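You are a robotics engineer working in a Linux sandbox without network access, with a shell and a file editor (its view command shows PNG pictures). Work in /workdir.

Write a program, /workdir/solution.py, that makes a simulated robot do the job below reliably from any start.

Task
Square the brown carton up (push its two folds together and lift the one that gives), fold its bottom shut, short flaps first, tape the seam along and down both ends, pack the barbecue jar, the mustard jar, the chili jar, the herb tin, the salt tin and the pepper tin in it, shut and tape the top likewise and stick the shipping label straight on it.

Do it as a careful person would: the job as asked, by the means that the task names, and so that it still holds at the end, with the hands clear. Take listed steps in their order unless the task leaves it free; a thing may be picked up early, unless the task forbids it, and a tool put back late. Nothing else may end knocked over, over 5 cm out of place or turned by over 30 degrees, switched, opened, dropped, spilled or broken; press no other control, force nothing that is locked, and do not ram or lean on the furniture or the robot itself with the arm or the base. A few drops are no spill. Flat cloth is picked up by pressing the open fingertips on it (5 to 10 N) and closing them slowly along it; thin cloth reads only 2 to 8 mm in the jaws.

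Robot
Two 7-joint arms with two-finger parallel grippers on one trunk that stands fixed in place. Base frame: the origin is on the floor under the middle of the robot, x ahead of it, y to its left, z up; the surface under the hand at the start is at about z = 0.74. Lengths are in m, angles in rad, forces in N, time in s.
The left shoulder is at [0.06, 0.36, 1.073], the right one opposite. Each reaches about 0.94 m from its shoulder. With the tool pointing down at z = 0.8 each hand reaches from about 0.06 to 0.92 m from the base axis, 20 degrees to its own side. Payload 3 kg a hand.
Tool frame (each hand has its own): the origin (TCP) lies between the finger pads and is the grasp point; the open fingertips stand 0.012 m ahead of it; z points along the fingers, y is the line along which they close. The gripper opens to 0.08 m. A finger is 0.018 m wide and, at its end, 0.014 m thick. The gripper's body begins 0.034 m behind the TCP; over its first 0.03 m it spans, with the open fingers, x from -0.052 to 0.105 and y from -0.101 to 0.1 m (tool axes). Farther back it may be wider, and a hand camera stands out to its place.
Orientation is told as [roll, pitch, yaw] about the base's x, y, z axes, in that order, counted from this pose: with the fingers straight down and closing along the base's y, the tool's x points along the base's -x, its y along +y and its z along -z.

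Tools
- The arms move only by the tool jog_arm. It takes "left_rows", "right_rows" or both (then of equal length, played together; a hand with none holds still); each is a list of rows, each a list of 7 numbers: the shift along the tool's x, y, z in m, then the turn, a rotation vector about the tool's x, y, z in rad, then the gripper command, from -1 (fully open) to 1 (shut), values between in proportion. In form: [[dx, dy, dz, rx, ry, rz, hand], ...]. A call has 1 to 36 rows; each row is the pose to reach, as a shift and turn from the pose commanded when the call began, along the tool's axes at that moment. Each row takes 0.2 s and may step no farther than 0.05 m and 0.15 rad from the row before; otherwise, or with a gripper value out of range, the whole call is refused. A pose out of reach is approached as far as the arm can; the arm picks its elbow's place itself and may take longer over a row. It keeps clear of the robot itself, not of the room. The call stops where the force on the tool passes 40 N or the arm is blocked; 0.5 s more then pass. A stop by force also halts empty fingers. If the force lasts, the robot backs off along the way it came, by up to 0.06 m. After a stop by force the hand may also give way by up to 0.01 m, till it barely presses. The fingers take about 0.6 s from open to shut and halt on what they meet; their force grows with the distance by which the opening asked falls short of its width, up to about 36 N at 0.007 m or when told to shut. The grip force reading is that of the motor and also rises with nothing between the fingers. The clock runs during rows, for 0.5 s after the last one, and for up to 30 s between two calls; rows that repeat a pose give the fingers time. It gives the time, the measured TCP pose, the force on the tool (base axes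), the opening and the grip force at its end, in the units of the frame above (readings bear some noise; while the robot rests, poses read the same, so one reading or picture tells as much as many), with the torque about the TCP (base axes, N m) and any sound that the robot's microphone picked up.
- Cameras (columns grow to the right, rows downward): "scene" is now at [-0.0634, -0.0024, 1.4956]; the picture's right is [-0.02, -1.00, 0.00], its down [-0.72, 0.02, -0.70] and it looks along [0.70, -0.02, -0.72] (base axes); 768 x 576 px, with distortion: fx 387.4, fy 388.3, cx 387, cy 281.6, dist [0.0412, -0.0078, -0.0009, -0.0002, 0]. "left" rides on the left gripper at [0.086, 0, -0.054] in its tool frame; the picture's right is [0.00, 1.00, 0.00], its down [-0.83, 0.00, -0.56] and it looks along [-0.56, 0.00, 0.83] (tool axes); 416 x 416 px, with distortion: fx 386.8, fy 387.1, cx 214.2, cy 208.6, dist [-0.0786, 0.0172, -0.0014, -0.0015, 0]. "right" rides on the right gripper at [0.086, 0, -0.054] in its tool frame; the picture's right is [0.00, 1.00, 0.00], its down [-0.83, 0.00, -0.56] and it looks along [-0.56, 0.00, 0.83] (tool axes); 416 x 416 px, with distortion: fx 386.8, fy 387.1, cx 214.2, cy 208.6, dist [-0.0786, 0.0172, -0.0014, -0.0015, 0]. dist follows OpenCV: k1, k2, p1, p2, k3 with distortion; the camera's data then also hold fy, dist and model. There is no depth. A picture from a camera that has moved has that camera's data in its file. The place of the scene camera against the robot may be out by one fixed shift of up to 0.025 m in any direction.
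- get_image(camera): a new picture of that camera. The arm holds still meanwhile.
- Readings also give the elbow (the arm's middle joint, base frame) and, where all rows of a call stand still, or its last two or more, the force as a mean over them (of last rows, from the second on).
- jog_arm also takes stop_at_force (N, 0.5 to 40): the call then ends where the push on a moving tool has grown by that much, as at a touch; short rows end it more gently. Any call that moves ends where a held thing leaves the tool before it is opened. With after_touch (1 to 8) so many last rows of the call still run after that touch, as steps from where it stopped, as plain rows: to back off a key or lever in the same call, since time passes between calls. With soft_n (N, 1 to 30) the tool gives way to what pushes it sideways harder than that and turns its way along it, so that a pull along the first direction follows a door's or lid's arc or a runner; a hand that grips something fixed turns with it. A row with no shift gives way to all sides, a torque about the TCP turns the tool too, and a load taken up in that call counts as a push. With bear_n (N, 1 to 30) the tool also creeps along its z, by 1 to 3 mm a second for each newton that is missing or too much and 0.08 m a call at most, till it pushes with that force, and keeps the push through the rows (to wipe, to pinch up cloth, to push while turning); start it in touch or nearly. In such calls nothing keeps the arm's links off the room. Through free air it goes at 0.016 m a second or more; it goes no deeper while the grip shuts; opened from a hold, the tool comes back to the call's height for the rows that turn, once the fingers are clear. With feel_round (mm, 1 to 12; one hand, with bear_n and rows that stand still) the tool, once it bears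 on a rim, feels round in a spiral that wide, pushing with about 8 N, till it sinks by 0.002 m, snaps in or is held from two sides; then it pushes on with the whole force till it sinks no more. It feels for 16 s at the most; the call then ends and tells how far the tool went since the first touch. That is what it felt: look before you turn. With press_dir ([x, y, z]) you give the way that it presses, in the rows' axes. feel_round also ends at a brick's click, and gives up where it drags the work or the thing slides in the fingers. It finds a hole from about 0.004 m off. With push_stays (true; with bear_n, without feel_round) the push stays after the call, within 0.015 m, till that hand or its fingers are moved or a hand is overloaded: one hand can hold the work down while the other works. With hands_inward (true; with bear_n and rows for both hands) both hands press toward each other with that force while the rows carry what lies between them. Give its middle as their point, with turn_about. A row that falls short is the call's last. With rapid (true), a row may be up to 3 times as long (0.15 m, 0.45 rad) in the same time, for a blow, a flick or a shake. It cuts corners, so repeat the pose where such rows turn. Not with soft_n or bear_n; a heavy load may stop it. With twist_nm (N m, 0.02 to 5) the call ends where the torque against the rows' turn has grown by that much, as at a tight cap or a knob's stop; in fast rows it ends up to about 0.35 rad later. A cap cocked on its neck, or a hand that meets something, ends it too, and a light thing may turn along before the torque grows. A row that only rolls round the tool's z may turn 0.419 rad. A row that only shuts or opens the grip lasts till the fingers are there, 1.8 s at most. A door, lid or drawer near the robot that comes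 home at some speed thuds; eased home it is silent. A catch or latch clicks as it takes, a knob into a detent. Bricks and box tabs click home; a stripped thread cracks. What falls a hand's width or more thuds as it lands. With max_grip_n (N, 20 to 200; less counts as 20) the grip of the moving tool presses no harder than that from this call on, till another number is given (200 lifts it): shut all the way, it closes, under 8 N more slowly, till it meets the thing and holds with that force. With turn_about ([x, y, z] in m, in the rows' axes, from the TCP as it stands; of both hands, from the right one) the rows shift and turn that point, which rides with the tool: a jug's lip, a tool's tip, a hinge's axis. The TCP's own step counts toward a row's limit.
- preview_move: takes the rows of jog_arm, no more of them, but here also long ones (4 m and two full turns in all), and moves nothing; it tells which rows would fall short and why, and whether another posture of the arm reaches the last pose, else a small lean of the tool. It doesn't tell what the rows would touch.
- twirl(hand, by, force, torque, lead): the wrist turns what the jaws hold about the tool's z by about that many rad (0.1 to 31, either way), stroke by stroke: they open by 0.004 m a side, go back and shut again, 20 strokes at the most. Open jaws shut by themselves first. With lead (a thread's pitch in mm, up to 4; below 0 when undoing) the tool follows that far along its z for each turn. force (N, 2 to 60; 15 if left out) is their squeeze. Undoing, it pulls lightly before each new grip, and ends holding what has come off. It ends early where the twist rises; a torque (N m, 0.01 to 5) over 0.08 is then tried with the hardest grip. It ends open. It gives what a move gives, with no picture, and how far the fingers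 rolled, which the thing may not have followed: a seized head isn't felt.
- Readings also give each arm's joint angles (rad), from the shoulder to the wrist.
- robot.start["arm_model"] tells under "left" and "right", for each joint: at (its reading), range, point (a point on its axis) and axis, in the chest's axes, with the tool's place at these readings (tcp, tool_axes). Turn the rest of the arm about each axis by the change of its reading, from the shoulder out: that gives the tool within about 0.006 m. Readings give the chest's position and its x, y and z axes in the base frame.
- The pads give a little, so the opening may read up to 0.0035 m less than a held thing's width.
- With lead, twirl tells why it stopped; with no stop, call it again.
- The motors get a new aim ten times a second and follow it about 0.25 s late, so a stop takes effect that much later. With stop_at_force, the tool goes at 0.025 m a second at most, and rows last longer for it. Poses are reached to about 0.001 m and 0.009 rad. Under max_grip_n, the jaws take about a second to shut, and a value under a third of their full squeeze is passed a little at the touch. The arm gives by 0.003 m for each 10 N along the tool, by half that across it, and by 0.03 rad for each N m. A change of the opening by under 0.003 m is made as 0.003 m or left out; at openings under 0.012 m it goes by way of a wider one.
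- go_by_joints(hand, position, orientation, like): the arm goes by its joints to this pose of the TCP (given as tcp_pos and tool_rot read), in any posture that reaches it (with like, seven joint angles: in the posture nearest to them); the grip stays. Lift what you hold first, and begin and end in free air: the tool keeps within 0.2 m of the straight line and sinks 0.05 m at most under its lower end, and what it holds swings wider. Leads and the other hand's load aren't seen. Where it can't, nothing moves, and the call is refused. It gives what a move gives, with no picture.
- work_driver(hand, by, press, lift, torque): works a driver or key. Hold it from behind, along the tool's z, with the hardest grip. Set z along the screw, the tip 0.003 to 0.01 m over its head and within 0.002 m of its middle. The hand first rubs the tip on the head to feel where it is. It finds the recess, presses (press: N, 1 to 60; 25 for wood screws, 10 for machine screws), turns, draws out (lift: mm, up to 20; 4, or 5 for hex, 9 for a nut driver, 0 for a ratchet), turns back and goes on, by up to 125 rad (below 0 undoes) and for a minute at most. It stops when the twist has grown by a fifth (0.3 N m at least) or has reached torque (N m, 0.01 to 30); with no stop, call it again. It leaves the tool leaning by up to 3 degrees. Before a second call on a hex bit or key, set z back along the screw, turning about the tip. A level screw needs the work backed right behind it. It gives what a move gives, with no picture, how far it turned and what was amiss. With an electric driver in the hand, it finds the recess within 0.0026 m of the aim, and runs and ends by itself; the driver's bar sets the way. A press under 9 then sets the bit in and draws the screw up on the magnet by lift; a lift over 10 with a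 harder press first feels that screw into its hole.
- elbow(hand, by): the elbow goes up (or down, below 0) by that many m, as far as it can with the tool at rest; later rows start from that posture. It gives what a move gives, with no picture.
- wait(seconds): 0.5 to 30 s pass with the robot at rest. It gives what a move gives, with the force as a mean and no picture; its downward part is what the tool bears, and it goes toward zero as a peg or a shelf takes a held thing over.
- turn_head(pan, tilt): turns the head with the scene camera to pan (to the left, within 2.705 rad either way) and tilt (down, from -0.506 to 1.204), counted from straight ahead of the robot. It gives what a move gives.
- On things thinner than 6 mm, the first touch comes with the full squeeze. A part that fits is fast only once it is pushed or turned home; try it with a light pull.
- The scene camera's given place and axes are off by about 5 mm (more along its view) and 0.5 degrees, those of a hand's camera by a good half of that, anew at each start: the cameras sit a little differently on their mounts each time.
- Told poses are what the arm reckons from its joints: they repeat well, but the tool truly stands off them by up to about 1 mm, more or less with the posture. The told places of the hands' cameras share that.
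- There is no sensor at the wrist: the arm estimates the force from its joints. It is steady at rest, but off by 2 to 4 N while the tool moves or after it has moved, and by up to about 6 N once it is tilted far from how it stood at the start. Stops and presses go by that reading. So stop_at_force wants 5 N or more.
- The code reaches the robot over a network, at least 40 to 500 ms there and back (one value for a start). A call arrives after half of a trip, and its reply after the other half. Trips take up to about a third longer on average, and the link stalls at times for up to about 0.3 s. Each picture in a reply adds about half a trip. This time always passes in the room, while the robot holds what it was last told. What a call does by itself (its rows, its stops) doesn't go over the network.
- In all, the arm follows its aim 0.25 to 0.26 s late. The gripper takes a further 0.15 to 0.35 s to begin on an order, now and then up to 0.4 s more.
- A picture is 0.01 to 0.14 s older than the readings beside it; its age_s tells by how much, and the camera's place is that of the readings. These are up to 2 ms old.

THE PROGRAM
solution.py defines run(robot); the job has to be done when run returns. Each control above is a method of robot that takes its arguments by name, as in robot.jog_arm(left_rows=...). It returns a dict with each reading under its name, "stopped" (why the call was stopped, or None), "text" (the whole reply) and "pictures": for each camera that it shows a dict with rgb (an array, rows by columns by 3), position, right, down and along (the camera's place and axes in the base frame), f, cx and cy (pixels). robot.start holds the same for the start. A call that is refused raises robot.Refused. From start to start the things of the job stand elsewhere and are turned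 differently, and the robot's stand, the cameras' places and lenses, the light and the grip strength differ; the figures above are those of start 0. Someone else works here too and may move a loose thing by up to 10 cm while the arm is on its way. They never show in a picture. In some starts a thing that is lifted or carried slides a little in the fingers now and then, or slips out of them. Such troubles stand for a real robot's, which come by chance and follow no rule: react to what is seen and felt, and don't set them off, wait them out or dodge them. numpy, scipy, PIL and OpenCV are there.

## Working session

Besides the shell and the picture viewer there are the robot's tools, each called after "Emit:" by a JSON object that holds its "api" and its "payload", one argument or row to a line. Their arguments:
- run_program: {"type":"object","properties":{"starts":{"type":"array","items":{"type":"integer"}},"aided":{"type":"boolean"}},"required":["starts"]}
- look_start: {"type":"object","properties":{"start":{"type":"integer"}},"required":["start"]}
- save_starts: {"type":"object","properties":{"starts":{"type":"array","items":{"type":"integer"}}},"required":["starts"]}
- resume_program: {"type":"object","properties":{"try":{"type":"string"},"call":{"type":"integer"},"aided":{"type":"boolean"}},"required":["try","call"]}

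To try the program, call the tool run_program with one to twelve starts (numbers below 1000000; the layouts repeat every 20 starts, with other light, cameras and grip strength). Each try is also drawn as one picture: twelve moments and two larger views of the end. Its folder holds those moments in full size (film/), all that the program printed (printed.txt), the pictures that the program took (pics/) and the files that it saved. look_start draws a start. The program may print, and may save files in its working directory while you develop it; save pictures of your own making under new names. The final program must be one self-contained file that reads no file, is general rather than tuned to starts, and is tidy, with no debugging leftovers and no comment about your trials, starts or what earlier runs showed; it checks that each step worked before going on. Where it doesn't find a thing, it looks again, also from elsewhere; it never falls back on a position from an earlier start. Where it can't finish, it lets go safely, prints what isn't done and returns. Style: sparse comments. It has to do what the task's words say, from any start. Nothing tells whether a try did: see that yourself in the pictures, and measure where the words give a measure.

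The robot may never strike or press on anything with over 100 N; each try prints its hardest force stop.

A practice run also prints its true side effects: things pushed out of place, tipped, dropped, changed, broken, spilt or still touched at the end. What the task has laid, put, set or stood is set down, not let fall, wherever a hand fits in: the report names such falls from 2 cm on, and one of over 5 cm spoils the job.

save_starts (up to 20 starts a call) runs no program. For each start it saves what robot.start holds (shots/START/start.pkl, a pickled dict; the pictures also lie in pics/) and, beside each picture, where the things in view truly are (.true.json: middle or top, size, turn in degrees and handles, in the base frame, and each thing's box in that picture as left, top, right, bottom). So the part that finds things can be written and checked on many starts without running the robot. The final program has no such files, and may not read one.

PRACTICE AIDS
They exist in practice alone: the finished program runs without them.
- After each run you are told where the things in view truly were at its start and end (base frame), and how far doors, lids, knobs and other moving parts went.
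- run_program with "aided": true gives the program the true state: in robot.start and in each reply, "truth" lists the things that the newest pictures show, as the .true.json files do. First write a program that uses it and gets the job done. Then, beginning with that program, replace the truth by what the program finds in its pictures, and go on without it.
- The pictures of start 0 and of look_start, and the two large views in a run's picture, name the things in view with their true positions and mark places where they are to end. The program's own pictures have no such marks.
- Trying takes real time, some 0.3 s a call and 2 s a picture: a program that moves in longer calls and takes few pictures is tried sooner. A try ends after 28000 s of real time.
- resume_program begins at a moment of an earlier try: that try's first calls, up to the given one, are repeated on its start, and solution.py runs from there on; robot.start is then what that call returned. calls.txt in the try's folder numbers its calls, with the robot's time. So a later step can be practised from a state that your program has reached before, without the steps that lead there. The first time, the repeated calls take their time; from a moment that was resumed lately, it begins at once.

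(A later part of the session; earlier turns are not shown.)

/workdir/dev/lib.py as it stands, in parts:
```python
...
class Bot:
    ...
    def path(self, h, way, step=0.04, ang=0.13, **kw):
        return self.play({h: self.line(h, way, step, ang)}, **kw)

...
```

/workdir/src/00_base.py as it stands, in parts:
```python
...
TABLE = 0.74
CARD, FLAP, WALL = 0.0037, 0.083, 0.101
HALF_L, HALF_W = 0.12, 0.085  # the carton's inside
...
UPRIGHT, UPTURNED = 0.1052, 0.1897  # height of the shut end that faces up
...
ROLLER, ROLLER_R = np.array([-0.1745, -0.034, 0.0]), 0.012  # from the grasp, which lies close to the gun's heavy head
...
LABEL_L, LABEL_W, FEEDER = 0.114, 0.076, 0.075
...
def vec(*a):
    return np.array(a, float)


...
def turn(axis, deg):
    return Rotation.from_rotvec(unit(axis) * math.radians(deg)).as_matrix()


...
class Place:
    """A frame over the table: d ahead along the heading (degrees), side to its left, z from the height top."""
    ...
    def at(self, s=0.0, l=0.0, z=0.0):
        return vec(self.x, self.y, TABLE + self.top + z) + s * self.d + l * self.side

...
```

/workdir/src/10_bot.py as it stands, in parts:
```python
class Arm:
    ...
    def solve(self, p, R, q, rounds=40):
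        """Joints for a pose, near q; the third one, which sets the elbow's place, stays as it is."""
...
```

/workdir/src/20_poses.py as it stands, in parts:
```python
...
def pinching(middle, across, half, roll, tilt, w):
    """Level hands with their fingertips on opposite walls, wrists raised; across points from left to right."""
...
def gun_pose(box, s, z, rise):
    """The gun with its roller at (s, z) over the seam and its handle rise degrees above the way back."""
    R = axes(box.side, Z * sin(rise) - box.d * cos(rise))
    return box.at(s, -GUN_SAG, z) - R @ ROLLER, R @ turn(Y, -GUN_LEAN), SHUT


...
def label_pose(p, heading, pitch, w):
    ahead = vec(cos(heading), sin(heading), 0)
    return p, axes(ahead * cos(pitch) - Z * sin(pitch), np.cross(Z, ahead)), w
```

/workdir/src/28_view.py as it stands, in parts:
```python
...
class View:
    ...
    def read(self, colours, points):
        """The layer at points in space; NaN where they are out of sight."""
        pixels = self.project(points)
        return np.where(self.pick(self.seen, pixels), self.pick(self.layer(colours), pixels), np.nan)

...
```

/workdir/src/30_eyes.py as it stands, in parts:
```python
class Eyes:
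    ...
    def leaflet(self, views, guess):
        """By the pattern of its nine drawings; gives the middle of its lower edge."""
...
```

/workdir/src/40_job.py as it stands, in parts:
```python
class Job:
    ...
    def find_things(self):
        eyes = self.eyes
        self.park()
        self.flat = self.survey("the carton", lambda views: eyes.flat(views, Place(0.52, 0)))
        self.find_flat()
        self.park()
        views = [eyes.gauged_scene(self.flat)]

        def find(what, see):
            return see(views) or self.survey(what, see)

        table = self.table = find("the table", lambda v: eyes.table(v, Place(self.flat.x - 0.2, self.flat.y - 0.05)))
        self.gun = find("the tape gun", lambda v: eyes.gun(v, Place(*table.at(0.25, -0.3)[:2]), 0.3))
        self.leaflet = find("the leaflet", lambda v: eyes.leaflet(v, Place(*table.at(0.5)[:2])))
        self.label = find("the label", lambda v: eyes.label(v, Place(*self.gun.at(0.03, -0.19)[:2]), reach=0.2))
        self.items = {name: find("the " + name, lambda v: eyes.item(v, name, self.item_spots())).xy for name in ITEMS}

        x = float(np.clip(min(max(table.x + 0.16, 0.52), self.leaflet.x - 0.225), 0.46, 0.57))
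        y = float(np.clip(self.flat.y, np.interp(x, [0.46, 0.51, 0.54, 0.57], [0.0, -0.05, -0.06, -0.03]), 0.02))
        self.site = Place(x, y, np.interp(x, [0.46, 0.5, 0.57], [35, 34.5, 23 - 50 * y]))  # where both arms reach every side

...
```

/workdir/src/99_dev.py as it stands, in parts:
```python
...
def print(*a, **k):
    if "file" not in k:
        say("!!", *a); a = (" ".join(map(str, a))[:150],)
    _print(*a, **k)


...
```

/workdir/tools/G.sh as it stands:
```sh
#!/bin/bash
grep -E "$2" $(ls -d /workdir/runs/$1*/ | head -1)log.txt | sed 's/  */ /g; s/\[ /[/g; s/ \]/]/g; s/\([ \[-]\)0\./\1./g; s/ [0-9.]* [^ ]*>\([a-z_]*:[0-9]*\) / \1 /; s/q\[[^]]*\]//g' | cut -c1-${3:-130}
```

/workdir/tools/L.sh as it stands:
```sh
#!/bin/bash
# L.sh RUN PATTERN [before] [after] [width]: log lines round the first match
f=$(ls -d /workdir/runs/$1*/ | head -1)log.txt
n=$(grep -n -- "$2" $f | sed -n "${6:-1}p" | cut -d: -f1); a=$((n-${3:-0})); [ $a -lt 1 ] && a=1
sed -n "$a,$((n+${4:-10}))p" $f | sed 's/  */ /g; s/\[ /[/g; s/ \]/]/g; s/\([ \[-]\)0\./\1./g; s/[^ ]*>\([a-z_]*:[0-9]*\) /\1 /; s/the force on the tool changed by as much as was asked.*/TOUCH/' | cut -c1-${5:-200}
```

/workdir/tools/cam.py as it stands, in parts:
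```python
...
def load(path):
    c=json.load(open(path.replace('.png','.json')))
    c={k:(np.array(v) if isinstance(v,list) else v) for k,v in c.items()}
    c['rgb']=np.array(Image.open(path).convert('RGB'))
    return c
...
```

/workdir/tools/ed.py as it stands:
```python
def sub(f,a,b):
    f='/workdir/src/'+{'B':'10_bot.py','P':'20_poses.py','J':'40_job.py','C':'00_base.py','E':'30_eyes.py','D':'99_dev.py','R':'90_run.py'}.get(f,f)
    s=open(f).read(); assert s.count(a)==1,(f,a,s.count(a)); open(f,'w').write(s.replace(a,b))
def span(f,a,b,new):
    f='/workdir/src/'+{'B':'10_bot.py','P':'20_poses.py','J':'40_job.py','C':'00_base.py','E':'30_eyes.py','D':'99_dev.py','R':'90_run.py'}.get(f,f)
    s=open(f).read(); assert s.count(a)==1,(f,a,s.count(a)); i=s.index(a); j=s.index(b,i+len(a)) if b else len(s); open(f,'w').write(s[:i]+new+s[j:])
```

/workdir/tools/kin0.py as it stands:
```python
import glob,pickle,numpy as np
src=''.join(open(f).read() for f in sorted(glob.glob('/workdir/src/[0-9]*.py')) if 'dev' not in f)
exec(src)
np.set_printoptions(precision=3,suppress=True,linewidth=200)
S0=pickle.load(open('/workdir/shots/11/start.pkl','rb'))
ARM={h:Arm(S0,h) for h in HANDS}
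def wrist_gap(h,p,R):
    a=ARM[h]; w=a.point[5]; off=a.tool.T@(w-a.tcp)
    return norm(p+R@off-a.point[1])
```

```bash
cd /workdir && python3 - <<'EOF'
exec(open('/workdir/tools/kin0.py').read())
a=ARM['right']; a.range[3,1]=3.6; a.range[5,1]=3.6
for top in (UPTURNED,UPRIGHT):
  for x,y,h in ((0.46,0,35),(0.46,-0.03,35),(0.46,0,40),(0.475,0,35),(0.475,0,38),(0.485,0,35),(0.485,0,38),(0.5,0,34.5),(0.51,-0.05,33.2),(0.52,-0.05,31.8),(0.52,0.02,30.8),(0.54,-0.06,29.6),(0.57,0.02,22)):
    b=Place(x,y,h,top); E=HALF_L+CARD; wall=-E-ROLLER_R
    ks=[(0,ROLLER_R,46),(-E,ROLLER_R,38),(wall-0.003,0.002,30),(wall-0.006,-0.012,25),(wall,-0.046,23),(wall,-0.046,46),(wall,-0.046,62)]
    q=vec(.3,-.4,0,2.7,1.3,1.5,-.1); out=[]
    for k in ks:
        q,e=a.solve(*gun_pose(b,*k)[:2],q,100); out.append(q[3] if e<1e-3 else np.nan)
    print(top,(x,y,h),np.round(out,2))
EOF
grep -h -A12 'tape:16[0-9][0-9] ' runs/085_start70/log.txt | head -0; for r in 085_start70 085_start68 085_start69 075_start51; do echo $r; grep -m1 -A1 'shut.*see\|see box' runs/$r/log.txt | head -0;  grep 'see box' runs/$r/log.txt | sed -n 6p | cut -c1-50; grep -E 'tape:[0-9]+ +\| r' runs/$r/log.txt | grep -o 'q\[.*\]' | awk '{gsub(/[q\[\]]/," "); printf "%s ", $4}'; echo; done
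```

```text
0.1897 (0.46, 0, 35) [2.51 2.93 3.03 3.06 3.04 2.9  2.74]
0.1897 (0.46, -0.03, 35) [2.53 2.92 3.01 3.05 3.03 2.9  2.75]
0.1897 (0.46, 0, 40) [2.44 2.83 2.92 2.95 2.93 2.81 2.66]
0.1897 (0.475, 0, 35) [2.47 2.88 2.98 3.02 2.99 2.86 2.7 ]
0.1897 (0.475, 0, 38) [2.42 2.82 2.92 2.95 2.93 2.8  2.65]
0.1897 (0.485, 0, 35) [2.44 2.85 2.95 2.98 2.96 2.83 2.67]
0.1897 (0.485, 0, 38) [2.39 2.79 2.88 2.92 2.9  2.77 2.62]
0.1897 (0.5, 0, 34.5) [2.4  2.81 2.91 2.95 2.93 2.79 2.63]
0.1897 (0.51, -0.05, 33.2) [2.41 2.8  2.89 2.92 2.9  2.78 2.63]
0.1897 (0.52, -0.05, 31.8) [2.4  2.79 2.89 2.92 2.9  2.77 2.62]
0.1897 (0.52, 0.02, 30.8) [2.37 2.81 2.92 2.96 2.94 2.78 2.62]
0.1897 (0.54, -0.06, 29.6) [2.37 2.77 2.87 2.9  2.88 2.75 2.6 ]
0.1897 (0.57, 0.02, 22) [2.32 2.79 2.9  2.94 2.92 2.75 2.58]
0.1052 (0.46, 0, 35) [2.52 2.93 3.   3.   2.94 2.87 2.74]
0.1052 (0.46, -0.03, 35) [2.54 2.93 2.99 3.   2.94 2.88 2.75]
0.1052 (0.46, 0, 40) [2.45 2.84 2.9  2.91 2.85 2.79 2.66]
0.1052 (0.475, 0, 35) [2.48 2.88 2.95 2.96 2.9  2.83 2.7 ]
0.1052 (0.475, 0, 38) [2.44 2.83 2.9  2.9  2.85 2.78 2.65]
0.1052 (0.485, 0, 35) [2.45 2.85 2.92 2.93 2.87 2.8  2.67]
0.1052 (0.485, 0, 38) [2.4  2.8  2.87 2.87 2.82 2.75 2.62]
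0.1052 (0.5, 0, 34.5) [2.41 2.82 2.89 2.9  2.84 2.76 2.63]
0.1052 (0.51, -0.05, 33.2) [2.42 2.81 2.87 2.88 2.83 2.76 2.63]
0.1052 (0.52, -0.05, 31.8) [2.41 2.8  2.87 2.88 2.82 2.75 2.62]
0.1052 (0.52, 0.02, 30.8) [2.38 2.81 2.89 2.9  2.84 2.75 2.61]
0.1052 (0.54, -0.06, 29.6) [2.38 2.78 2.85 2.86 2.81 2.73 2.6 ]
0.1052 (0.57, 0.02, 22) [2.33 2.78 2.87 2.88 2.82 2.72 2.57]
085_start70
   see box  [ 0.545 -0.002 27.189] S0.81 0.81 err 
1.1 1. 1. 1. 1.1 1.1 1.1 1.3 1.3 1.3 1.3 1.5 1.9 2.3 2.5 2.7 3. 2.9 2.9 2.9 2.8 1.1 1.1 1.1 1. 1.1 1.1 1.1 1.4 1.4 1.4 1.4 1.6 1.6 2. 2.3 2.6 2.7 2.9 2.9 2.9 2.8 2.7 
085_start68
   see box  [ 0.52  -0.052 31.368] S0.84 0.84 err 
1.1 1.1 1.2 1.2 1.2 1.3 1.3 1.3 1.5 1.4 1.5 1.6 1.6 2. 2. 2.3 2.6 2.8 2.8 3. 2.9 2.9 2.9 2.9 2.9 2.8 2.7 1.1 1.3 1.2 1.2 1.3 1.3 1.5 1.5 1.6 2. 2.3 2.6 2.6 2.7 2.9 2.9 2.9 2.9 2.8 2.8 2.7 2.7 
085_start69
   see box  [ 0.513 -0.05  32.012] L0.80 S0.63 0.6
1.1 1.1 1.2 1.2 1.2 1.3 1.3 1.3 1.5 1.5 1.6 2. 2.4 2.6 2.8 3. 2.9 3. 2.9 2.9 2.8 2.7 1.2 1.2 1.3 1.3 1.2 1.2 1.3 1.3 1.5 1.5 1.6 2. 2.3 2.6 2.7 2.9 2.8 2.8 2.9 2.8 2.8 2.8 2.8 2.7 
075_start51
   see box  [ 0.462 -0.024 39.466] S0.88 0.88 err 
1.4 1.4 1.4 1.4 1.3 1.4 1.4 1.5 1.5 1.5 1.5 1.7 1.7 2.1 2.4 2.6 2.8 2.8 3. 2.9 3. 3. 2.9 2.9 2.8 2.8 1.4 1.4 1.4 1.3 1.3 1.4 1.4 1.4 1.6 1.6 1.6 1.6 1.6 1.7 2.1 2.4 2.6 2.6 2.6 2.8 3. 2.9 3. 2.9 2.9 2.8 2.8 
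```

```bash
cd /workdir && python3 - <<'EOF'
import json,glob
for s in (11,9,15,17,0,12,19,6):
    j=json.load(open(glob.glob('/workdir/shots/%d/pics/*scene.true.json'%s)[0]))
    L=j if isinstance(j,list) else j.get('things',j)
    for t in (L if isinstance(L,list) else L.values()):
        if t.get('name')=='leaflet': print(s,{k:v for k,v in t.items() if k!='box'})
EOF
ls shots/11/pics runs/085_start71 | head -30
```

```text
11 {'name': 'leaflet', 'centre': [0.781, -0.097, 0.873], 'size': [0.42, 0.193, 0.265], 'yaw': -81.0, 'tilt': 0, 'foot_top_z': [0.74, 1.005]}
9 {'name': 'leaflet', 'centre': [0.826, -0.122, 0.873], 'size': [0.42, 0.193, 0.265], 'yaw': -84.0, 'tilt': 0, 'foot_top_z': [0.74, 1.005]}
15 {'name': 'leaflet', 'centre': [0.836, 0.047, 0.873], 'size': [0.42, 0.193, 0.265], 'yaw': -91.0, 'tilt': 0, 'foot_top_z': [0.74, 1.005]}
19 {'name': 'leaflet', 'centre': [0.924, 0.057, 0.873], 'size': [0.42, 0.193, 0.265], 'yaw': -82.0, 'tilt': 0, 'foot_top_z': [0.74, 1.005]}
runs/085_start71:
calls.txt
film
film.png
log.txt
pics
printed.txt
shots.pkl
solution.py
states.pkl

shots/11/pics:
000_left.json
000_left.png
000_left.true.json
000_right.json
000_right.png
000_right.true.json
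000_scene.json
000_scene.png
000_scene.true.json
```

View /workdir/shots/11/pics/000_scene.png

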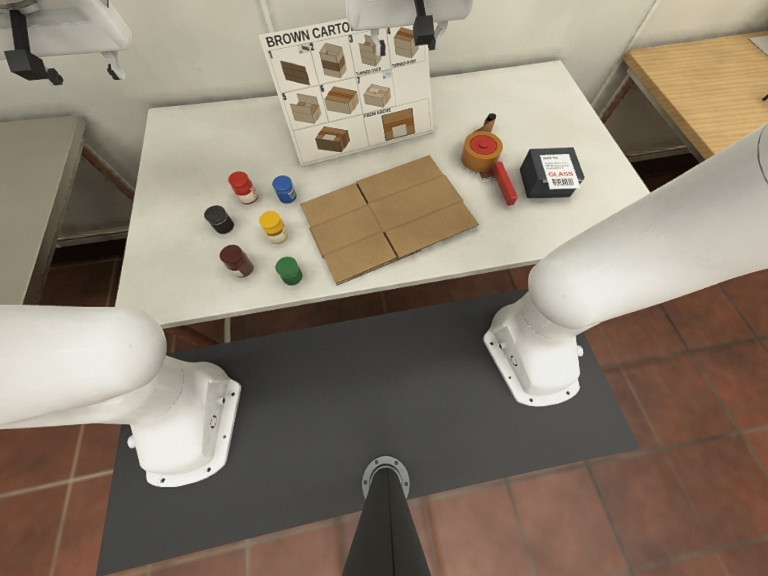

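```bash
cd /workdir && tools/L.sh 075_start51 '!!' 8 1 300 | head -12; grep -c . runs/075_start51/log.txt; grep '!!' runs/075_start51/log.txt | cut -c1-120
```

```text
 21 31.5 hover:1102 | l [.344 .262 .96] F[0 0 0] w0.0760 q[.2 -.5 .2 2.9 . .9 -.5]
 22 32.4 hover:1102 | l [.344 .262 .96] F[0 0 0] w0.0760 q[.2 -.5 .2 2.9 . .9 -.5]
 see item mustard jar [.426 .173 .] L1.00 .77 err 1 mm .0 deg 
 see item herb tin [.299 .145 .] L0.97 .64 err 1 mm .0 deg 
 see item barbecue jar [.345 .263 .] L1.00 .81 err 1 mm .0 deg 
 24 33.7 hover:1102 | l [.345 .262 .96] F[0 0 0] w0.0760 q[.2 -.5 .2 2.9 . .9 -.5]
 25 34.6 hover:1102 | l [.346 .263 .959] F[0 0 0] w0.0760 q[.2 -.5 .2 2.9 . .9 -.5]
 26 35.9 pick:1109 | l [.345 .264 .849] F[0 0 0] w0.0760 q[.1 -.2 .2 2.9 -.1 .5 -.4]
!! clear the work place: the barbecue jar has moved
 28 37.4 let_go:925 | l [.345 .264 .849] F[0 0 -1] w0.0799 q[.1 -.2 .2 2.9 -.1 .5 -.4] | r [.3 -.5 1.13] F[0 0 1] w0.0799 q[-.8 -.9 .2 2.7 .2 1.4 -.7]
464
!! clear the work place: the barbecue jar has moved
!! tape the bottom: the tape doesn't cover the seam and both ends
!! turn the carton upright: a move fell short (out of reach)
!! turn the carton upright: a move fell short (out of reach)
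!! turn the carton upright: a move fell short (out of reach)
!! turn the carton upright: a move fell short (out of reach)
!! FAILED in turn the carton upright Trouble('gave up')
```

```bash
cd /workdir && tools/L.sh 075_start51 '!! turn the carton upright' 9 0 330; for r in 085_start69 085_start68 085_start70; do tools/L.sh $r 'flip:[0-9]*>move_box' 0 12 200 | grep move_box | sed 's/| r.*//'; echo; done
```

```text
=== 8 turn the carton upright (after call 400)
 401 710.0 stand_over:993 | r [.497 -.45 1.046] F[0 1 0] w0.0599 q[-.4 -.3 .2 2.4 .1 1. -.3]
 402 714.1 stand_over:994 | l [.354 .128 1.144] F[0 0 -1] w0.0799 q[.4 -.6 .2 2.4 .1 1.3 -.3] | r [.565 -.169 1.144] F[0 -1 1] w0.0799 q[. -.1 .3 2. . 1.2 -1.9]
 403 715.8 stand_over:994 | l [.355 .108 1.146] F[0 0 -2] w0.0799 q[.5 -.6 .2 2.4 .1 1.3 -.3] | r [.566 -.146 1.146] F[0 -1 1] w0.0799 q[. -. .4 1.9 . 1.3 -1.9]
 see box [.46 -.019 39.787] S0.90 .90 err 4 mm -.2 deg [90. 91. 90. 90.] | bw=92.3 lw=87.7 rw=87.7
 406 718.0 move_box:1238 | l [.355 .131 1.145] F[-1 -1 -1] w0.0799 q[.4 -.6 .2 2.4 .1 1.3 -.3] | r [.566 -.169 1.146] F[-1 2 1] w0.0799 q[. -.1 .3 2. . 1.2 -1.9]
 407 721.8 move_box:1238 | l [.382 .131 1.047] F[0 0 1] w0.0700 q[.8 -.7 -.3 3. 2.6 .5 -3.] | r [.539 -.169 1.046] F[-1 2 -2] w0.0699 q[-.2 .4 .3 1.8 .9 1.9 -2.4]
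 408 722.8 move_box:1238 | l [.381 .074 1.046] F[1 0 0] w0.0700 q[.9 -.5 -.2 2.9 2.9 .6 -3.] | r [.539 -.113 1.046] F[0 0 -2] w0.0699 q[-.2 .4 .3 1.8 .9 1.8 -2.3]
 409 725.1 move_box:1240 | l [.382 .075 .909] F[1 1 0] w0.0700 q[1.9 -.1 -1.3 2.9 2.9 1.1 -3.1] | r [.538 -.114 .879] F[1 1 0] w0.0699 q[-.1 .8 .3 1.8 .8 1.6 -2.5] >> left hand out of reach, approached as far as the arm can: row 5 (row 5: joint 5 at its end (1 is at the shoulder); short by .029 m and .0 rad)
!! turn the carton upright: a move fell short (out of reach)
 284 494.4 move_box:1301 | l [.423 .106 1.146] F[1 0 1] w0.0799 q[.6 -.4 . 2.3 . 1.2 -.4] 
 285 497.8 move_box:1301 | l [.445 .106 1.046] F[-2 0 -2] w0.0700 q[.8 -.4 -.4 2.8 2.3 .7 -2.7] 
 286 499.6 move_box:1301 | l [.446 .106 1.046] F[-1 0 -1] w0.0700 q[.2 -.4 .2 2.8 2.3 .9 -2.6]
 287 500.5 move_box:1301 | l [.445 .06 1.046] F[-2 0 -1] w0.0700 q[.3 -.3 .3 2.7 2.5 .8 -2.6] 
 288 503.0 move_box:1303 | l [.445 .06 .846] F[-2 0 -1] w0.0700 q[.2 .3 .3 2.7 2.6 1.2 -3.1] 
 289 505.2 move_box:1304 | l [.457 .041 .846] F[-11 15 5] w0.0699 q[.2 .4 .3 2.6 2.6 1.2 -3.1] 
 290 512.9 move_box:1306 | l [.455 .034 .94] F[-11 14 -1] w0.0700 q[.1 .1 .5 2.7 2.7 1. -.2] 
 291 514.1 move_box:1306 | l [.455 .034 .94] F[-10 15 -2] w0.0700 q[.1 .1 .5 2.7 2.6 1. .2] 
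 292 516.4 move_box:1308 | l [.455 .034 .838] F[-11 14 -1] w0.0700 q[.1 .4 .4 2.6 2.6 1.1 -.1] 
 293 518.0 move_box:1309 | l [.456 .033 .828] F[-12 14 9] w0.0700 q[.1 .5 .4 2.6 2.6 1.2 -.1] 
 294 520.9 move_box:1312 | l [.443 .052 .828] F[-2 0 -1] w0.0700 q[.1 .4 .4 2.6 2.6 1.2 -.1] 
 295 522.6 move_box:1313 | l [.443 .053 1.028] F[-1 -1 -1] w0.0700 q[.1 -.3 .5 2.7 2.5 .8 .5] 

 307 625.7 move_box:1301 | l [.431 .105 1.146] F[-1 -1 0] w0.0799 q[.3 -.4 .3 2.2 .1 1.3 -.5] 
 308 629.5 move_box:1301 | l [.452 .105 1.047] F[-1 -3 2] w0.0698 q[.5 -.4 -.1 2.8 2.3 .8 -2.6] 
 309 630.8 move_box:1301 | l [.452 .06 1.046] F[-1 -2 2] w0.0698 q[.5 -.3 . 2.7 2.4 .8 -2.7] 
 310 632.9 move_box:1303 | l [.452 .06 .847] F[-2 -2 3] w0.0698 q[.5 .3 -. 2.6 2.6 1.3 -3.] 
 311 635.4 move_box:1304 | l [.464 .041 .846] F[-10 12 6] w0.0698 q[.5 .4 -. 2.6 2.6 1.2 -3.] 
 312 643.6 move_box:1306 | l [.466 .033 .941] F[-7 12 1] w0.0698 q[.4 .1 .2 2.6 2.7 1. -.1] 
 313 645.1 move_box:1306 | l [.466 .032 .94] F[-10 12 0] w0.0698 q[.4 .1 .2 2.6 2.6 1. .2] 
 314 647.8 move_box:1308 | l [.466 .033 .838] F[-7 12 1] w0.0698 q[.4 .4 .1 2.6 2.6 1.2 .1] 
 315 649.6 move_box:1309 | l [.466 .032 .828] F[-10 13 11] w0.0698 q[.4 .4 .1 2.5 2.6 1.2 .] 
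 316 652.2 move_box:1312 | l [.454 .051 .828] F[-1 -2 2] w0.0698 q[.4 .4 .1 2.6 2.6 1.2 .] 
 317 655.0 move_box:1313 | l [.454 .051 1.028] F[0 -2 1] w0.0698 q[.4 -.2 .2 2.7 2.5 .8 .4] 

 276 476.6 move_box:1301 | l [.488 .15 1.046] F[0 -1 -1] w0.0697 q[.3 -.3 -.1 2.7 2. 1. -2.5] 
 277 477.8 move_box:1301 | l [.488 .11 1.047] F[0 -2 -1] w0.0697 q[.4 -.2 -. 2.7 2.1 .9 -2.5] 
 278 479.7 move_box:1303 | l [.489 .111 .847] F[0 -1 0] w0.0697 q[.3 .4 -. 2.6 2.3 1.2 -3.] 
 279 481.8 move_box:1304 | l [.499 .091 .847] F[-10 13 2] w0.0697 q[.3 .4 -. 2.5 2.3 1.2 -3.] 
 280 489.6 move_box:1306 | l [.498 .091 .94] F[-8 12 -2] w0.0697 q[.2 .1 .2 2.6 2.4 1.1 -.] 
 281 490.8 move_box:1306 | l [.498 .091 .941] F[-7 12 0] w0.0697 q[.2 .1 .2 2.6 2.3 1. .3] 
 282 493.2 move_box:1308 | l [.498 .091 .839] F[-8 12 -1] w0.0697 q[.2 .4 .1 2.5 2.3 1.2 .1] 
 283 494.8 move_box:1309 | l [.498 .09 .827] F[-10 11 6] w0.0697 q[.2 .5 .1 2.5 2.3 1.2 .1] 
 284 496.9 move_box:1312 | l [.488 .11 .829] F[1 -4 0] w0.0697 q[.1 .4 .1 2.6 2.3 1.2 .1] 
 285 498.7 move_box:1313 | l [.487 .111 1.029] F[1 -3 -3] w0.0697 q[.2 -.2 .2 2.7 2.2 .9 .6] 
```

```bash
cd /workdir && python3 - <<'EOF'
exec(open('/workdir/tools/kin0.py').read())
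a=ARM['left']; a.range[3,1]=3.6; a.range[4,1]=3.6
r=ARM['right']; r.range[3,1]=3.6
E=HALF_L+CARD; wall=-E-ROLLER_R
for x,y,h in ((0.46,-0.02,39.8),(0.46,0,35),(0.475,0,38),(0.475,0.02,38),(0.475,0.02,39.5),(0.475,0.03,39),(0.485,0,37),(0.485,0.02,37.5),(0.513,-0.05,32),(0.52,-0.052,31.4)):
    b=Place(x,y,h,UPTURNED); out=[]
    for q3 in (0,0.3):
      o=[]
      for z,gap,roll in ((0.304,0.11,180),(0.104,0.11,180),(0.104,0.082,180),(0.2,0.082,180),(0.2,0.082,90),(0.2,0.082,0),(0.085,0.082,0)):
        p,R,_=pinching(vec(x,y,TABLE+z),-b.side,gap,roll,12,0.07)[0]
        q,e=a.solve(p,R,vec(.3,.1,q3,2.7,2.6,1.1,-3*roll/180),200); o.append((q[3],q[4]) if e<1e-3 else (9,9))
      out.append(np.max(o,0))
    q,e=r.solve(*gun_pose(b,wall-0.006,-0.012,25)[:2],vec(.3,-.4,0,2.7,1.3,1.5,-.1),100)
    print((x,y,h),np.round(out,2).ravel(),'tape q4 %.2f'%q[3])
EOF
```

```text
(0.46, -0.02, 39.8) [2.89 2.91 2.89 2.9 ] tape q4 2.94
(0.46, 0, 35) [2.92 2.68 2.94 2.67] tape q4 3.06
(0.475, 0, 38) [2.89 2.76 2.91 2.75] tape q4 2.95
(0.475, 0.02, 38) [2.92 2.69 2.95 2.69] tape q4 2.95
(0.475, 0.02, 39.5) [2.92 2.75 2.95 2.74] tape q4 2.92
(0.475, 0.03, 39) [2.94 2.69 2.97 2.69] tape q4 2.93
(0.485, 0, 37) [2.86 2.71 2.88 2.69] tape q4 2.94
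(0.485, 0.02, 37.5) [2.9  2.66 2.92 2.65] tape q4 2.93
(0.513, -0.05, 32) [2.7  2.64 2.71 2.61] tape q4 2.94
(0.52, -0.052, 31.4) [2.68 2.62 2.69 2.58] tape q4 2.93
```

```bash
cd /workdir && python3 - <<'EOF'
import sys; sys.path.insert(0,'tools')
from ed import *
sub('J','''self.leaflet.x - 0.225), 0.46, 0.57))''','''self.leaflet.x - 0.21), 0.478, 0.57))''')
sub('J','''np.interp(x, [0.46, 0.51, 0.54, 0.57], [0.0, -0.05, -0.06, -0.03])''','''np.interp(x, [0.478, 0.51, 0.54, 0.57], [0.008, -0.045, -0.06, -0.03])''')
sub('J','''np.interp(x, [0.46, 0.5, 0.57], [35, 34.5, 23 - 50 * y])''','''np.interp(x, [0.478, 0.5, 0.57], [37.7, 34.5, 23 - 50 * y])''')
EOF
for r in 085_start67 085_start63 085_start70; do echo $r; tools/L.sh $r '=== 19' 0 45 400 | grep -v 'see \|stand_over\|press_label' | sed 's/| l[^|]*//; s/F\[[^]]*\] w[.0-9]* //' | grep '| r\|!!' | cut -c1-220 | head -24; done
```

```text
085_start67
 591 1044.0 seek:989 | r [.67 -.509 .995] q[-.1 .3 -.1 1.8 . 1. -.3]
 592 1045.7 seek:989 | r [.672 -.509 .995] q[-.4 .3 .2 1.8 -.1 1. -.2]
 593 1046.5 seek:989 | r [.672 -.509 .995] q[-.4 .3 .2 1.8 -.1 1. -.2]
 595 1050.7 take_label:1648 | r [.622 -.509 .907] q[-.6 .3 .4 2.2 2.5 .2 -1.2]
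 596 1051.6 take_label:1648 | r [.622 -.508 .905] q[-.6 .3 .4 2.2 2.5 .2 -1.2]
 597 1054.3 take_label:1649 | r [.662 -.509 .826] q[-.5 .6 .3 2. 2.7 .2 -1.4]
 598 1056.7 take_label:1650 | r [.665 -.508 .836] q[-.5 .6 .3 2. 2.7 .3 -1.4]
 599 1062.0 take_label:1651 | r [.641 -.508 1.026] q[-1.3 .3 1.3 2.1 2. -.2 -.7]
!! stick the label on: it found no way there; nothing moved
 606 1067.6 let_go:973 | r [.619 -.508 1.075] q[-1.6 .5 1.7 2.1 2. -.4 -.8]
!! stick the label on: it found no way there; nothing moved
 612 1072.5 let_go:973 | r [.595 -.509 1.126] q[-1.8 .6 1.9 2.1 2.2 -.5 -1.]
!! stick the label on: it found no way there; nothing moved
 618 1077.6 let_go:973 | r [.574 -.508 1.176] q[-2. .5 2. 2. 2.5 -.6 -1.4]
!! stick the label on: it found no way there; nothing moved
 624 1082.5 let_go:973 | r [.563 -.507 1.198] q[-2.2 .4 2. 1.9 2.9 -.6 -1.6] >> right hand out of reach, approached as far as the arm can: row 2 (row 2: joint 5, 6 at its end (1 is at the shoulder); short by .011 m and .
!! FAILED in stick the label on Trouble('gave up')
085_start63
 622 1079.8 seek:989 | r [.621 -.411 .995] q[-.1 .1 . 2.1 . .9 -.1]
 623 1080.6 seek:989 | r [.623 -.411 .995] q[-.1 .1 . 2.1 . .9 -.1]
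 625 1084.9 take_label:1648 | r [.573 -.412 .906] q[.1 .2 -.1 2.4 2.8 .2 -1.3]
 626 1085.8 take_label:1648 | r [.572 -.41 .906] q[.1 .1 -.1 2.4 2.9 .2 -1.3]
 627 1088.5 take_label:1649 | r [.612 -.411 .825] q[.4 .5 -.4 2.2 2.8 .4 -1.1]
 628 1091.1 take_label:1650 | r [.613 -.411 .831] q[.4 .4 -.4 2.3 2.8 .4 -1.1]
 629 1096.4 take_label:1651 | r [.591 -.41 1.026] q[.4 -. -.4 2.3 2.4 -.1 -.8]
 634 1105.4 lay_label:1668 | r [.578 -.006 1.026] q[.9 .1 -.3 2.3 -.2 .2 1.9]
 639 1114.0 lay_label:1670 | r [.579 -.004 .967] q[.9 .3 -.3 2.3 -.1 . 1.9]
 640 1117.5 lay_label:1671 | r [.532 -.029 .89] q[1. .3 -.3 2.5 .1 -.2 1.7]
 644 1124.1 lay_label:1675 | r [.531 -.029 .891] q[1. .3 -.3 2.5 .1 -.2 1.7]
 645 1126.6 lay_label:1677 | r [.509 -.039 .891] q[1.1 .3 -.4 2.5 .2 -.3 1.7]
 646 1130.0 lay_label:1678 | r [.526 -.143 .99] q[-.6 .2 1.3 2.2 2.3 -.4 -.7]
 647 1131.5 lay_label:1679 | r [.525 -.294 .991] q[-1.4 .4 1.8 2.3 2.3 -.4 -1.1]
 648 1134.0 lay_label:1679 | r [.43 -.378 1.049] q[-2.2 .6 2.2 2.4 2.9 -.6 -2.8] >> right hand out of reach, approached as far as the arm can: row 8 (row 8: joint 5, 6 at its end (1 is at the shoulder); short by .017 m a
!! stick the label on: a move fell short (out of reach)
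 649 1135.5 let_go:972 | r [.43 -.378 1.049] q[-2.2 .6 2.2 2.4 2.9 -.6 -2.8]
 650 1136.3 let_go:973 | r [.43 -.378 1.052] q[-2.2 .6 2.2 2.4 2.9 -.6 -2.8] >> right hand out of reach, approached as far as the arm can: row 1 (row 1: joint 5, 6 at its end (1 is at the shoulder); short by .017 m and .
085_start70
 573 928.8 seek:989 | r [.621 -.461 .995] q[-.1 .2 -.1 2.1 . .9 -.2]
 574 930.0 seek:989 | r [.621 -.46 .995] q[-.3 .2 .2 2.1 -. .9 -.2]
 575 930.7 seek:989 | r [.621 -.46 .995] q[-.3 .2 .2 2.1 -. .9 -.2]
 577 934.6 take_label:1648 | r [.572 -.459 .905] q[-.4 .2 .2 2.4 2.7 .2 -1.3]
 578 935.3 take_label:1648 | r [.572 -.46 .906] q[-.4 .2 .2 2.4 2.7 .2 -1.3]
 579 937.9 take_label:1649 | r [.612 -.46 .826] q[-.4 .4 .2 2.2 2.8 .3 -1.5]
 580 940.2 take_label:1650 | r [.613 -.46 .833] q[-.4 .4 .2 2.2 2.8 .4 -1.5]
 581 945.3 take_label:1651 | r [.592 -.46 1.026] q[-.4 -.1 .4 2.4 1.9 .1 -.4]
 586 951.5 lay_label:1668 | r [.577 -.03 1.026] q[.8 .1 -.3 2.3 -.2 .1 1.9]
 591 959.6 lay_label:1670 | r [.577 -.03 .967] q[.9 .2 -.3 2.4 -.1 . 1.8]
 592 963.0 lay_label:1671 | r [.529 -.054 .891] q[.9 .3 -.3 2.5 . -.3 1.7]
 596 968.9 lay_label:1675 | r [.529 -.054 .891] q[.9 .3 -.3 2.5 . -.3 1.7]
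 597 971.3 lay_label:1677 | r [.507 -.065 .891] q[1. .3 -.3 2.6 .1 -.3 1.7]
 598 972.6 lay_label:1678 | r [.524 -.167 .991] q[.8 -.1 -.4 2.7 -.1 -. 1.5]
 599 974.7 lay_label:1679 | r [.526 -.319 .992] q[.9 -.4 -.9 2.8 -. . 1.1]
 600 977.5 lay_label:1679 | r [.351 -.45 1.103] q[.4 -1. -.6 2.7 -.5 1.4 .2]
 601 979.8 lay_label:1679 | r [.35 -.45 1.1] q[-.1 -.8 -.2 2.7 -.1 1.3 -.2]
 602 981.3 lay_label:1679 | r [.35 -.45 1.1] q[-.5 -.8 .2 2.7 .2 1.3 -.5]
 603 982.1 lay_label:1679 | r [.35 -.449 1.1] q[-.5 -.8 .2 2.7 .2 1.3 -.5]
```

```bash
cd /workdir && for d in runs/0[78]*_start*/; do f=$d/log.txt; [ -f $f ] || continue; t=$(grep -m1 'see label' $f | grep -o '\[.*\]'); g=$(grep -m1 'see gun' $f | grep -o '\[.*\]'); [ -n "$t" ] && echo "$(basename $d) $t $g"; done | tr -d '[]' | sed 's/  */ /g' | awk '{split($1,a,"start"); k=a[2]%20; if(!(k in s)){s[k]=1; print k, $2,$3,$4,$5,$6,$7}}' | sort -n > /tmp/labels.txt; python3 - <<'EOF'
exec(open('/workdir/tools/kin0.py').read())
a=ARM['right']; a.range[5,0]=-1.5; a.range[4]=(-3.5,3.5)
for row in np.loadtxt('/tmp/labels.txt'):
    lab=Place(*row[1:4]); out=[]
    p,R,_=label_pose(lab.at(0.007 - LABEL_L / 2, 0, FEEDER + 0.011), lab.heading, 42, 0.04)
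    for flip,seed in ((180,(0,-.3,-1.4)),(0,(2.7,.3,-1.4))):
        o=[]
        for dz,back in ((0,0.04),(0,0),(0.2,0.02)):
            q,e=a.solve(p+Z*dz-lab.d*back,R@turn(Z,flip),vec(0,.3,0.0,2.1,*seed),200); o+=[q[4],q[5]] if e<1e-3 else [9,9]
        out.append(np.round(o,2))
    print(int(row[0]),row[1:4],*out)
EOF
```

```text
0 [ 0.649 -0.486 -1.263] [-0.35 -0.89 -0.35 -0.8  -1.12 -0.4 ] [2.73 0.43 2.72 0.37 1.93 0.07]
1 [ 0.627 -0.573 -7.729] [-0.42 -0.87 -0.41 -0.79 -1.25 -0.42] [2.65 0.44 2.65 0.38 1.84 0.1 ]
2 [ 0.61  -0.415 -0.629] [-0.16 -1.02 -0.15 -0.93 -0.64 -0.37] [ 2.96  0.48  2.96  0.42  2.41 -0.04]
3 [ 0.661 -0.413 -0.383] [-0.15 -0.9  -0.15 -0.82 -0.58 -0.34] [ 2.96  0.41  2.96  0.35  2.3  -0.04]
4 [ 0.656 -0.51  -0.339] [-0.46 -0.85 -0.45 -0.77 -1.31 -0.43] [2.61 0.43 2.6  0.37 1.8  0.12]
5 [ 0.557 -0.559 -0.366] [-0.68 -0.95 -0.65 -0.89 -1.51 -0.59] [2.41 0.56 2.43 0.51 1.64 0.27]
6 [ 0.582 -0.546 29.786] [-1.68 -0.83 -1.62 -0.81 -2.03 -0.94] [1.6  0.75 1.66 0.71 1.19 0.81]
7 [ 0.709 -0.51  -0.803] [-0.44 -0.75 -0.45 -0.67 -1.42 -0.37] [2.61 0.35 2.58 0.29 1.72 0.09]
8 [ 0.5   -0.586 14.618] [-1.38 -0.84 -1.3  -0.83 -1.91 -0.86] [1.82 0.71 1.89 0.68 1.27 0.7 ]
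9 [ 0.453 -0.668  9.515] [-1.58 -0.83 -1.49 -0.82 -1.99 -0.93] [1.67 0.75 1.74 0.72 1.2  0.8 ]
10 [ 0.661 -0.46   0.172] [-0.31 -0.88 -0.31 -0.79 -1.05 -0.38] [2.77 0.42 2.76 0.36 1.96 0.04]
11 [ 0.437 -0.573 -9.081] [-0.65 -1.16 -0.59 -1.11 -1.59 -0.67] [2.46 0.66 2.52 0.62 1.46 0.24]
12 [ 0.643 -0.609 22.863] [-1.7  -0.8  -1.68 -0.78 -2.06 -0.91] [1.62 0.69 1.64 0.65 1.22 0.73]
13 [ 0.609 -0.509  0.368] [-0.5  -0.93 -0.48 -0.86 -1.33 -0.48] [2.59 0.5  2.59 0.44 1.8  0.15]
14 [ 0.664 -0.56  -0.532] [-0.62 -0.78 -0.62 -0.72 -1.54 -0.47] [2.45 0.43 2.43 0.38 1.66 0.2 ]
15 [ 0.542 -0.457 -8.053] [-0.1  -1.19 -0.09 -1.08 -0.63 -0.36] [ 3.03  0.56  3.03  0.51  2.69 -0.07]
16 [ 0.662 -0.562 -0.165] [-0.64 -0.78 -0.64 -0.72 -1.56 -0.48] [2.43 0.44 2.41 0.38 1.65 0.21]
17 [ 0.533 -0.513 39.046] [-1.85 -0.88 -1.76 -0.86 -2.1  -1.04] [1.44 0.82 1.52 0.79 1.09 0.96]
18 [ 0.562 -0.413  0.071] [-0.19 -1.14 -0.18 -1.04 -0.86 -0.4 ] [ 2.93  0.55  2.94  0.49  2.37 -0.03]
19 [ 0.645 -0.495 -0.583] [-0.4  -0.88 -0.4  -0.8  -1.21 -0.42] [2.67 0.44 2.67 0.38 1.87 0.09]
```

```bash
cd /workdir && tools/L.sh 085_start66 '!!' 3 0 330; tools/G.sh 085_start66 'see box' 60 | tail -5 | head -2; for r in 085_start66 085_start68 085_start69 085_start70 085_start73 085_start63 085_start67; do echo $r; grep -E 'hold_box|press_seam' runs/$r/log.txt | tail -9 | sed 's/  */ /g; s/\[ /[/g; s/ \]/]/g; s/\([ \[-]\)0\./\1./g; s/^.*>\([a-z_]*\):[0-9]* /\1 /; s/ w0.*q\[/ q[/' | tail -4 | cut -c1-100; done
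```

```text
 526 876.6 tape:1631 | r [.667 .009 1.037] F[-1 2 5] w0.0219 q[.3 .7 -. 1.5 1.3 1.5 .8] >> heard: rip
 527 877.5 tape:1631 | r [.667 .008 1.037] F[-1 1 4] w0.0219 q[.3 .7 -. 1.5 1.3 1.5 .8]
 528 881.6 hold_box:1606 | l [.549 .037 .861] F[3 0 1] w0.0750 q[-.4 .6 .8 2.4 -.4 -.1 -.5] >> stopped in row 16 (left hand): the force on the tool passed its limit at 40 N (the readings are from after the stop); the commanded pose is now the measured one
!! tape the top: a move fell short (stopped in row 16 (left hand): the force on the tool passed its limit at 40 N (the readings are from after the stop); the commanded pose is now the measured one)
 see box [.577 -.025 23.008] S0.77 .77 err 3 mm -1.0 deg [90
 see box [.578 -.025 23.469] S0.85 .85 err 4 mm -.5 deg [90.
085_start66
press_seam | l [.512 -.051 .857] F[-3 3 16] q[.6 .5 .2 2. -.1 .7 1.2]
hold_box | l [.552 .036 .861] F[3 0 0] q[-.4 .6 .8 2.4 -.3 -.1 -.6]
hold_box | l [.552 .037 .86] F[0 1 17] q[-.4 .6 .8 2.4 -.3 -.1 -.6]
hold_box | l [.552 .037 .86] F[0 1 20] q[-.4 .6 .8 2.4 -.3 -.1 -.6]
085_start68
press_seam | l [.46 -.089 .856] F[-4 1 17] q[.5 .5 .3 2. -.3 .7 1.6]
hold_box | l [.485 .005 .861] F[0 -2 2] q[.2 .4 .3 2.5 -.6 -.3 .1]
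hold_box | l [.485 .005 .859] F[-2 0 18] q[.2 .4 .3 2.5 -.6 -.3 .]
hold_box | l [.485 .005 .859] F[-2 0 21] q[.2 .4 .3 2.5 -.6 -.3 .]
085_start69
press_seam | l [.453 -.085 .856] F[-2 2 16] q[.5 .5 .3 2.1 -.3 .7 1.6]
hold_box | l [.476 .014 .86] F[-1 1 -1] q[.3 .4 .2 2.5 -.7 -.4 .2] >> heard: rip
hold_box | l [.475 .014 .859] F[-2 4 13] q[.3 .4 .2 2.5 -.7 -.4 .2]
hold_box | l [.475 .014 .859] F[-3 4 20] q[.3 .4 .2 2.5 -.6 -.4 .1]
085_start70
press_seam | l [.481 -.033 .857] F[1 -1 15] q[.4 .4 .3 2.1 -.2 .6 1.4]
hold_box | l [.512 .061 .86] F[2 -1 0] q[-.4 .5 .8 2.5 -.4 -.2 -.4]
hold_box | l [.513 .06 .859] F[-2 0 17] q[-.4 .5 .8 2.5 -.4 -.2 -.4]
hold_box | l [.513 .06 .859] F[-2 1 20] q[-.4 .5 .8 2.5 -.4 -.2 -.4]
085_start73
press_seam | l [.457 -.09 .857] F[-2 3 17] q[.5 .5 .3 2. -.2 .7 1.6]
hold_box | l [.479 .005 .861] F[0 -1 0] q[.1 .4 .4 2.5 -.6 -.3 .]
hold_box | l [.479 .005 .86] F[-3 1 16] q[.2 .4 .4 2.5 -.5 -.3 -.]
hold_box | l [.479 .004 .86] F[-3 0 19] q[.2 .4 .4 2.5 -.5 -.3 -.]
085_start63
press_seam | l [.482 -.009 .857] F[-2 0 15] q[.2 .4 .5 2.2 -.4 .6 1.4]
hold_box | l [.515 .083 .86] F[-2 1 2] q[-.5 .6 .8 2.5 -.6 -.2 -.3]
hold_box | l [.515 .083 .86] F[-5 2 23] q[-.5 .6 .8 2.5 -.6 -.2 -.3]
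hold_box | l [.515 .083 .86] F[-4 2 18] q[-.5 .6 .8 2.5 -.6 -.2 -.3]
085_start67
press_seam | l [.51 -.055 .856] F[-2 2 16] q[.5 .5 .2 2. -.2 .7 1.3]
hold_box | l [.546 .036 .86] F[1 2 2] q[-.3 .6 .8 2.4 -.4 -.1 -.5]
hold_box | l [.546 .036 .859] F[-2 4 21] q[-.3 .6 .8 2.4 -.4 -.1 -.5]
hold_box | l [.546 .036 .859] F[-2 4 21] q[-.3 .6 .8 2.4 -.4 -.1 -.5]
```

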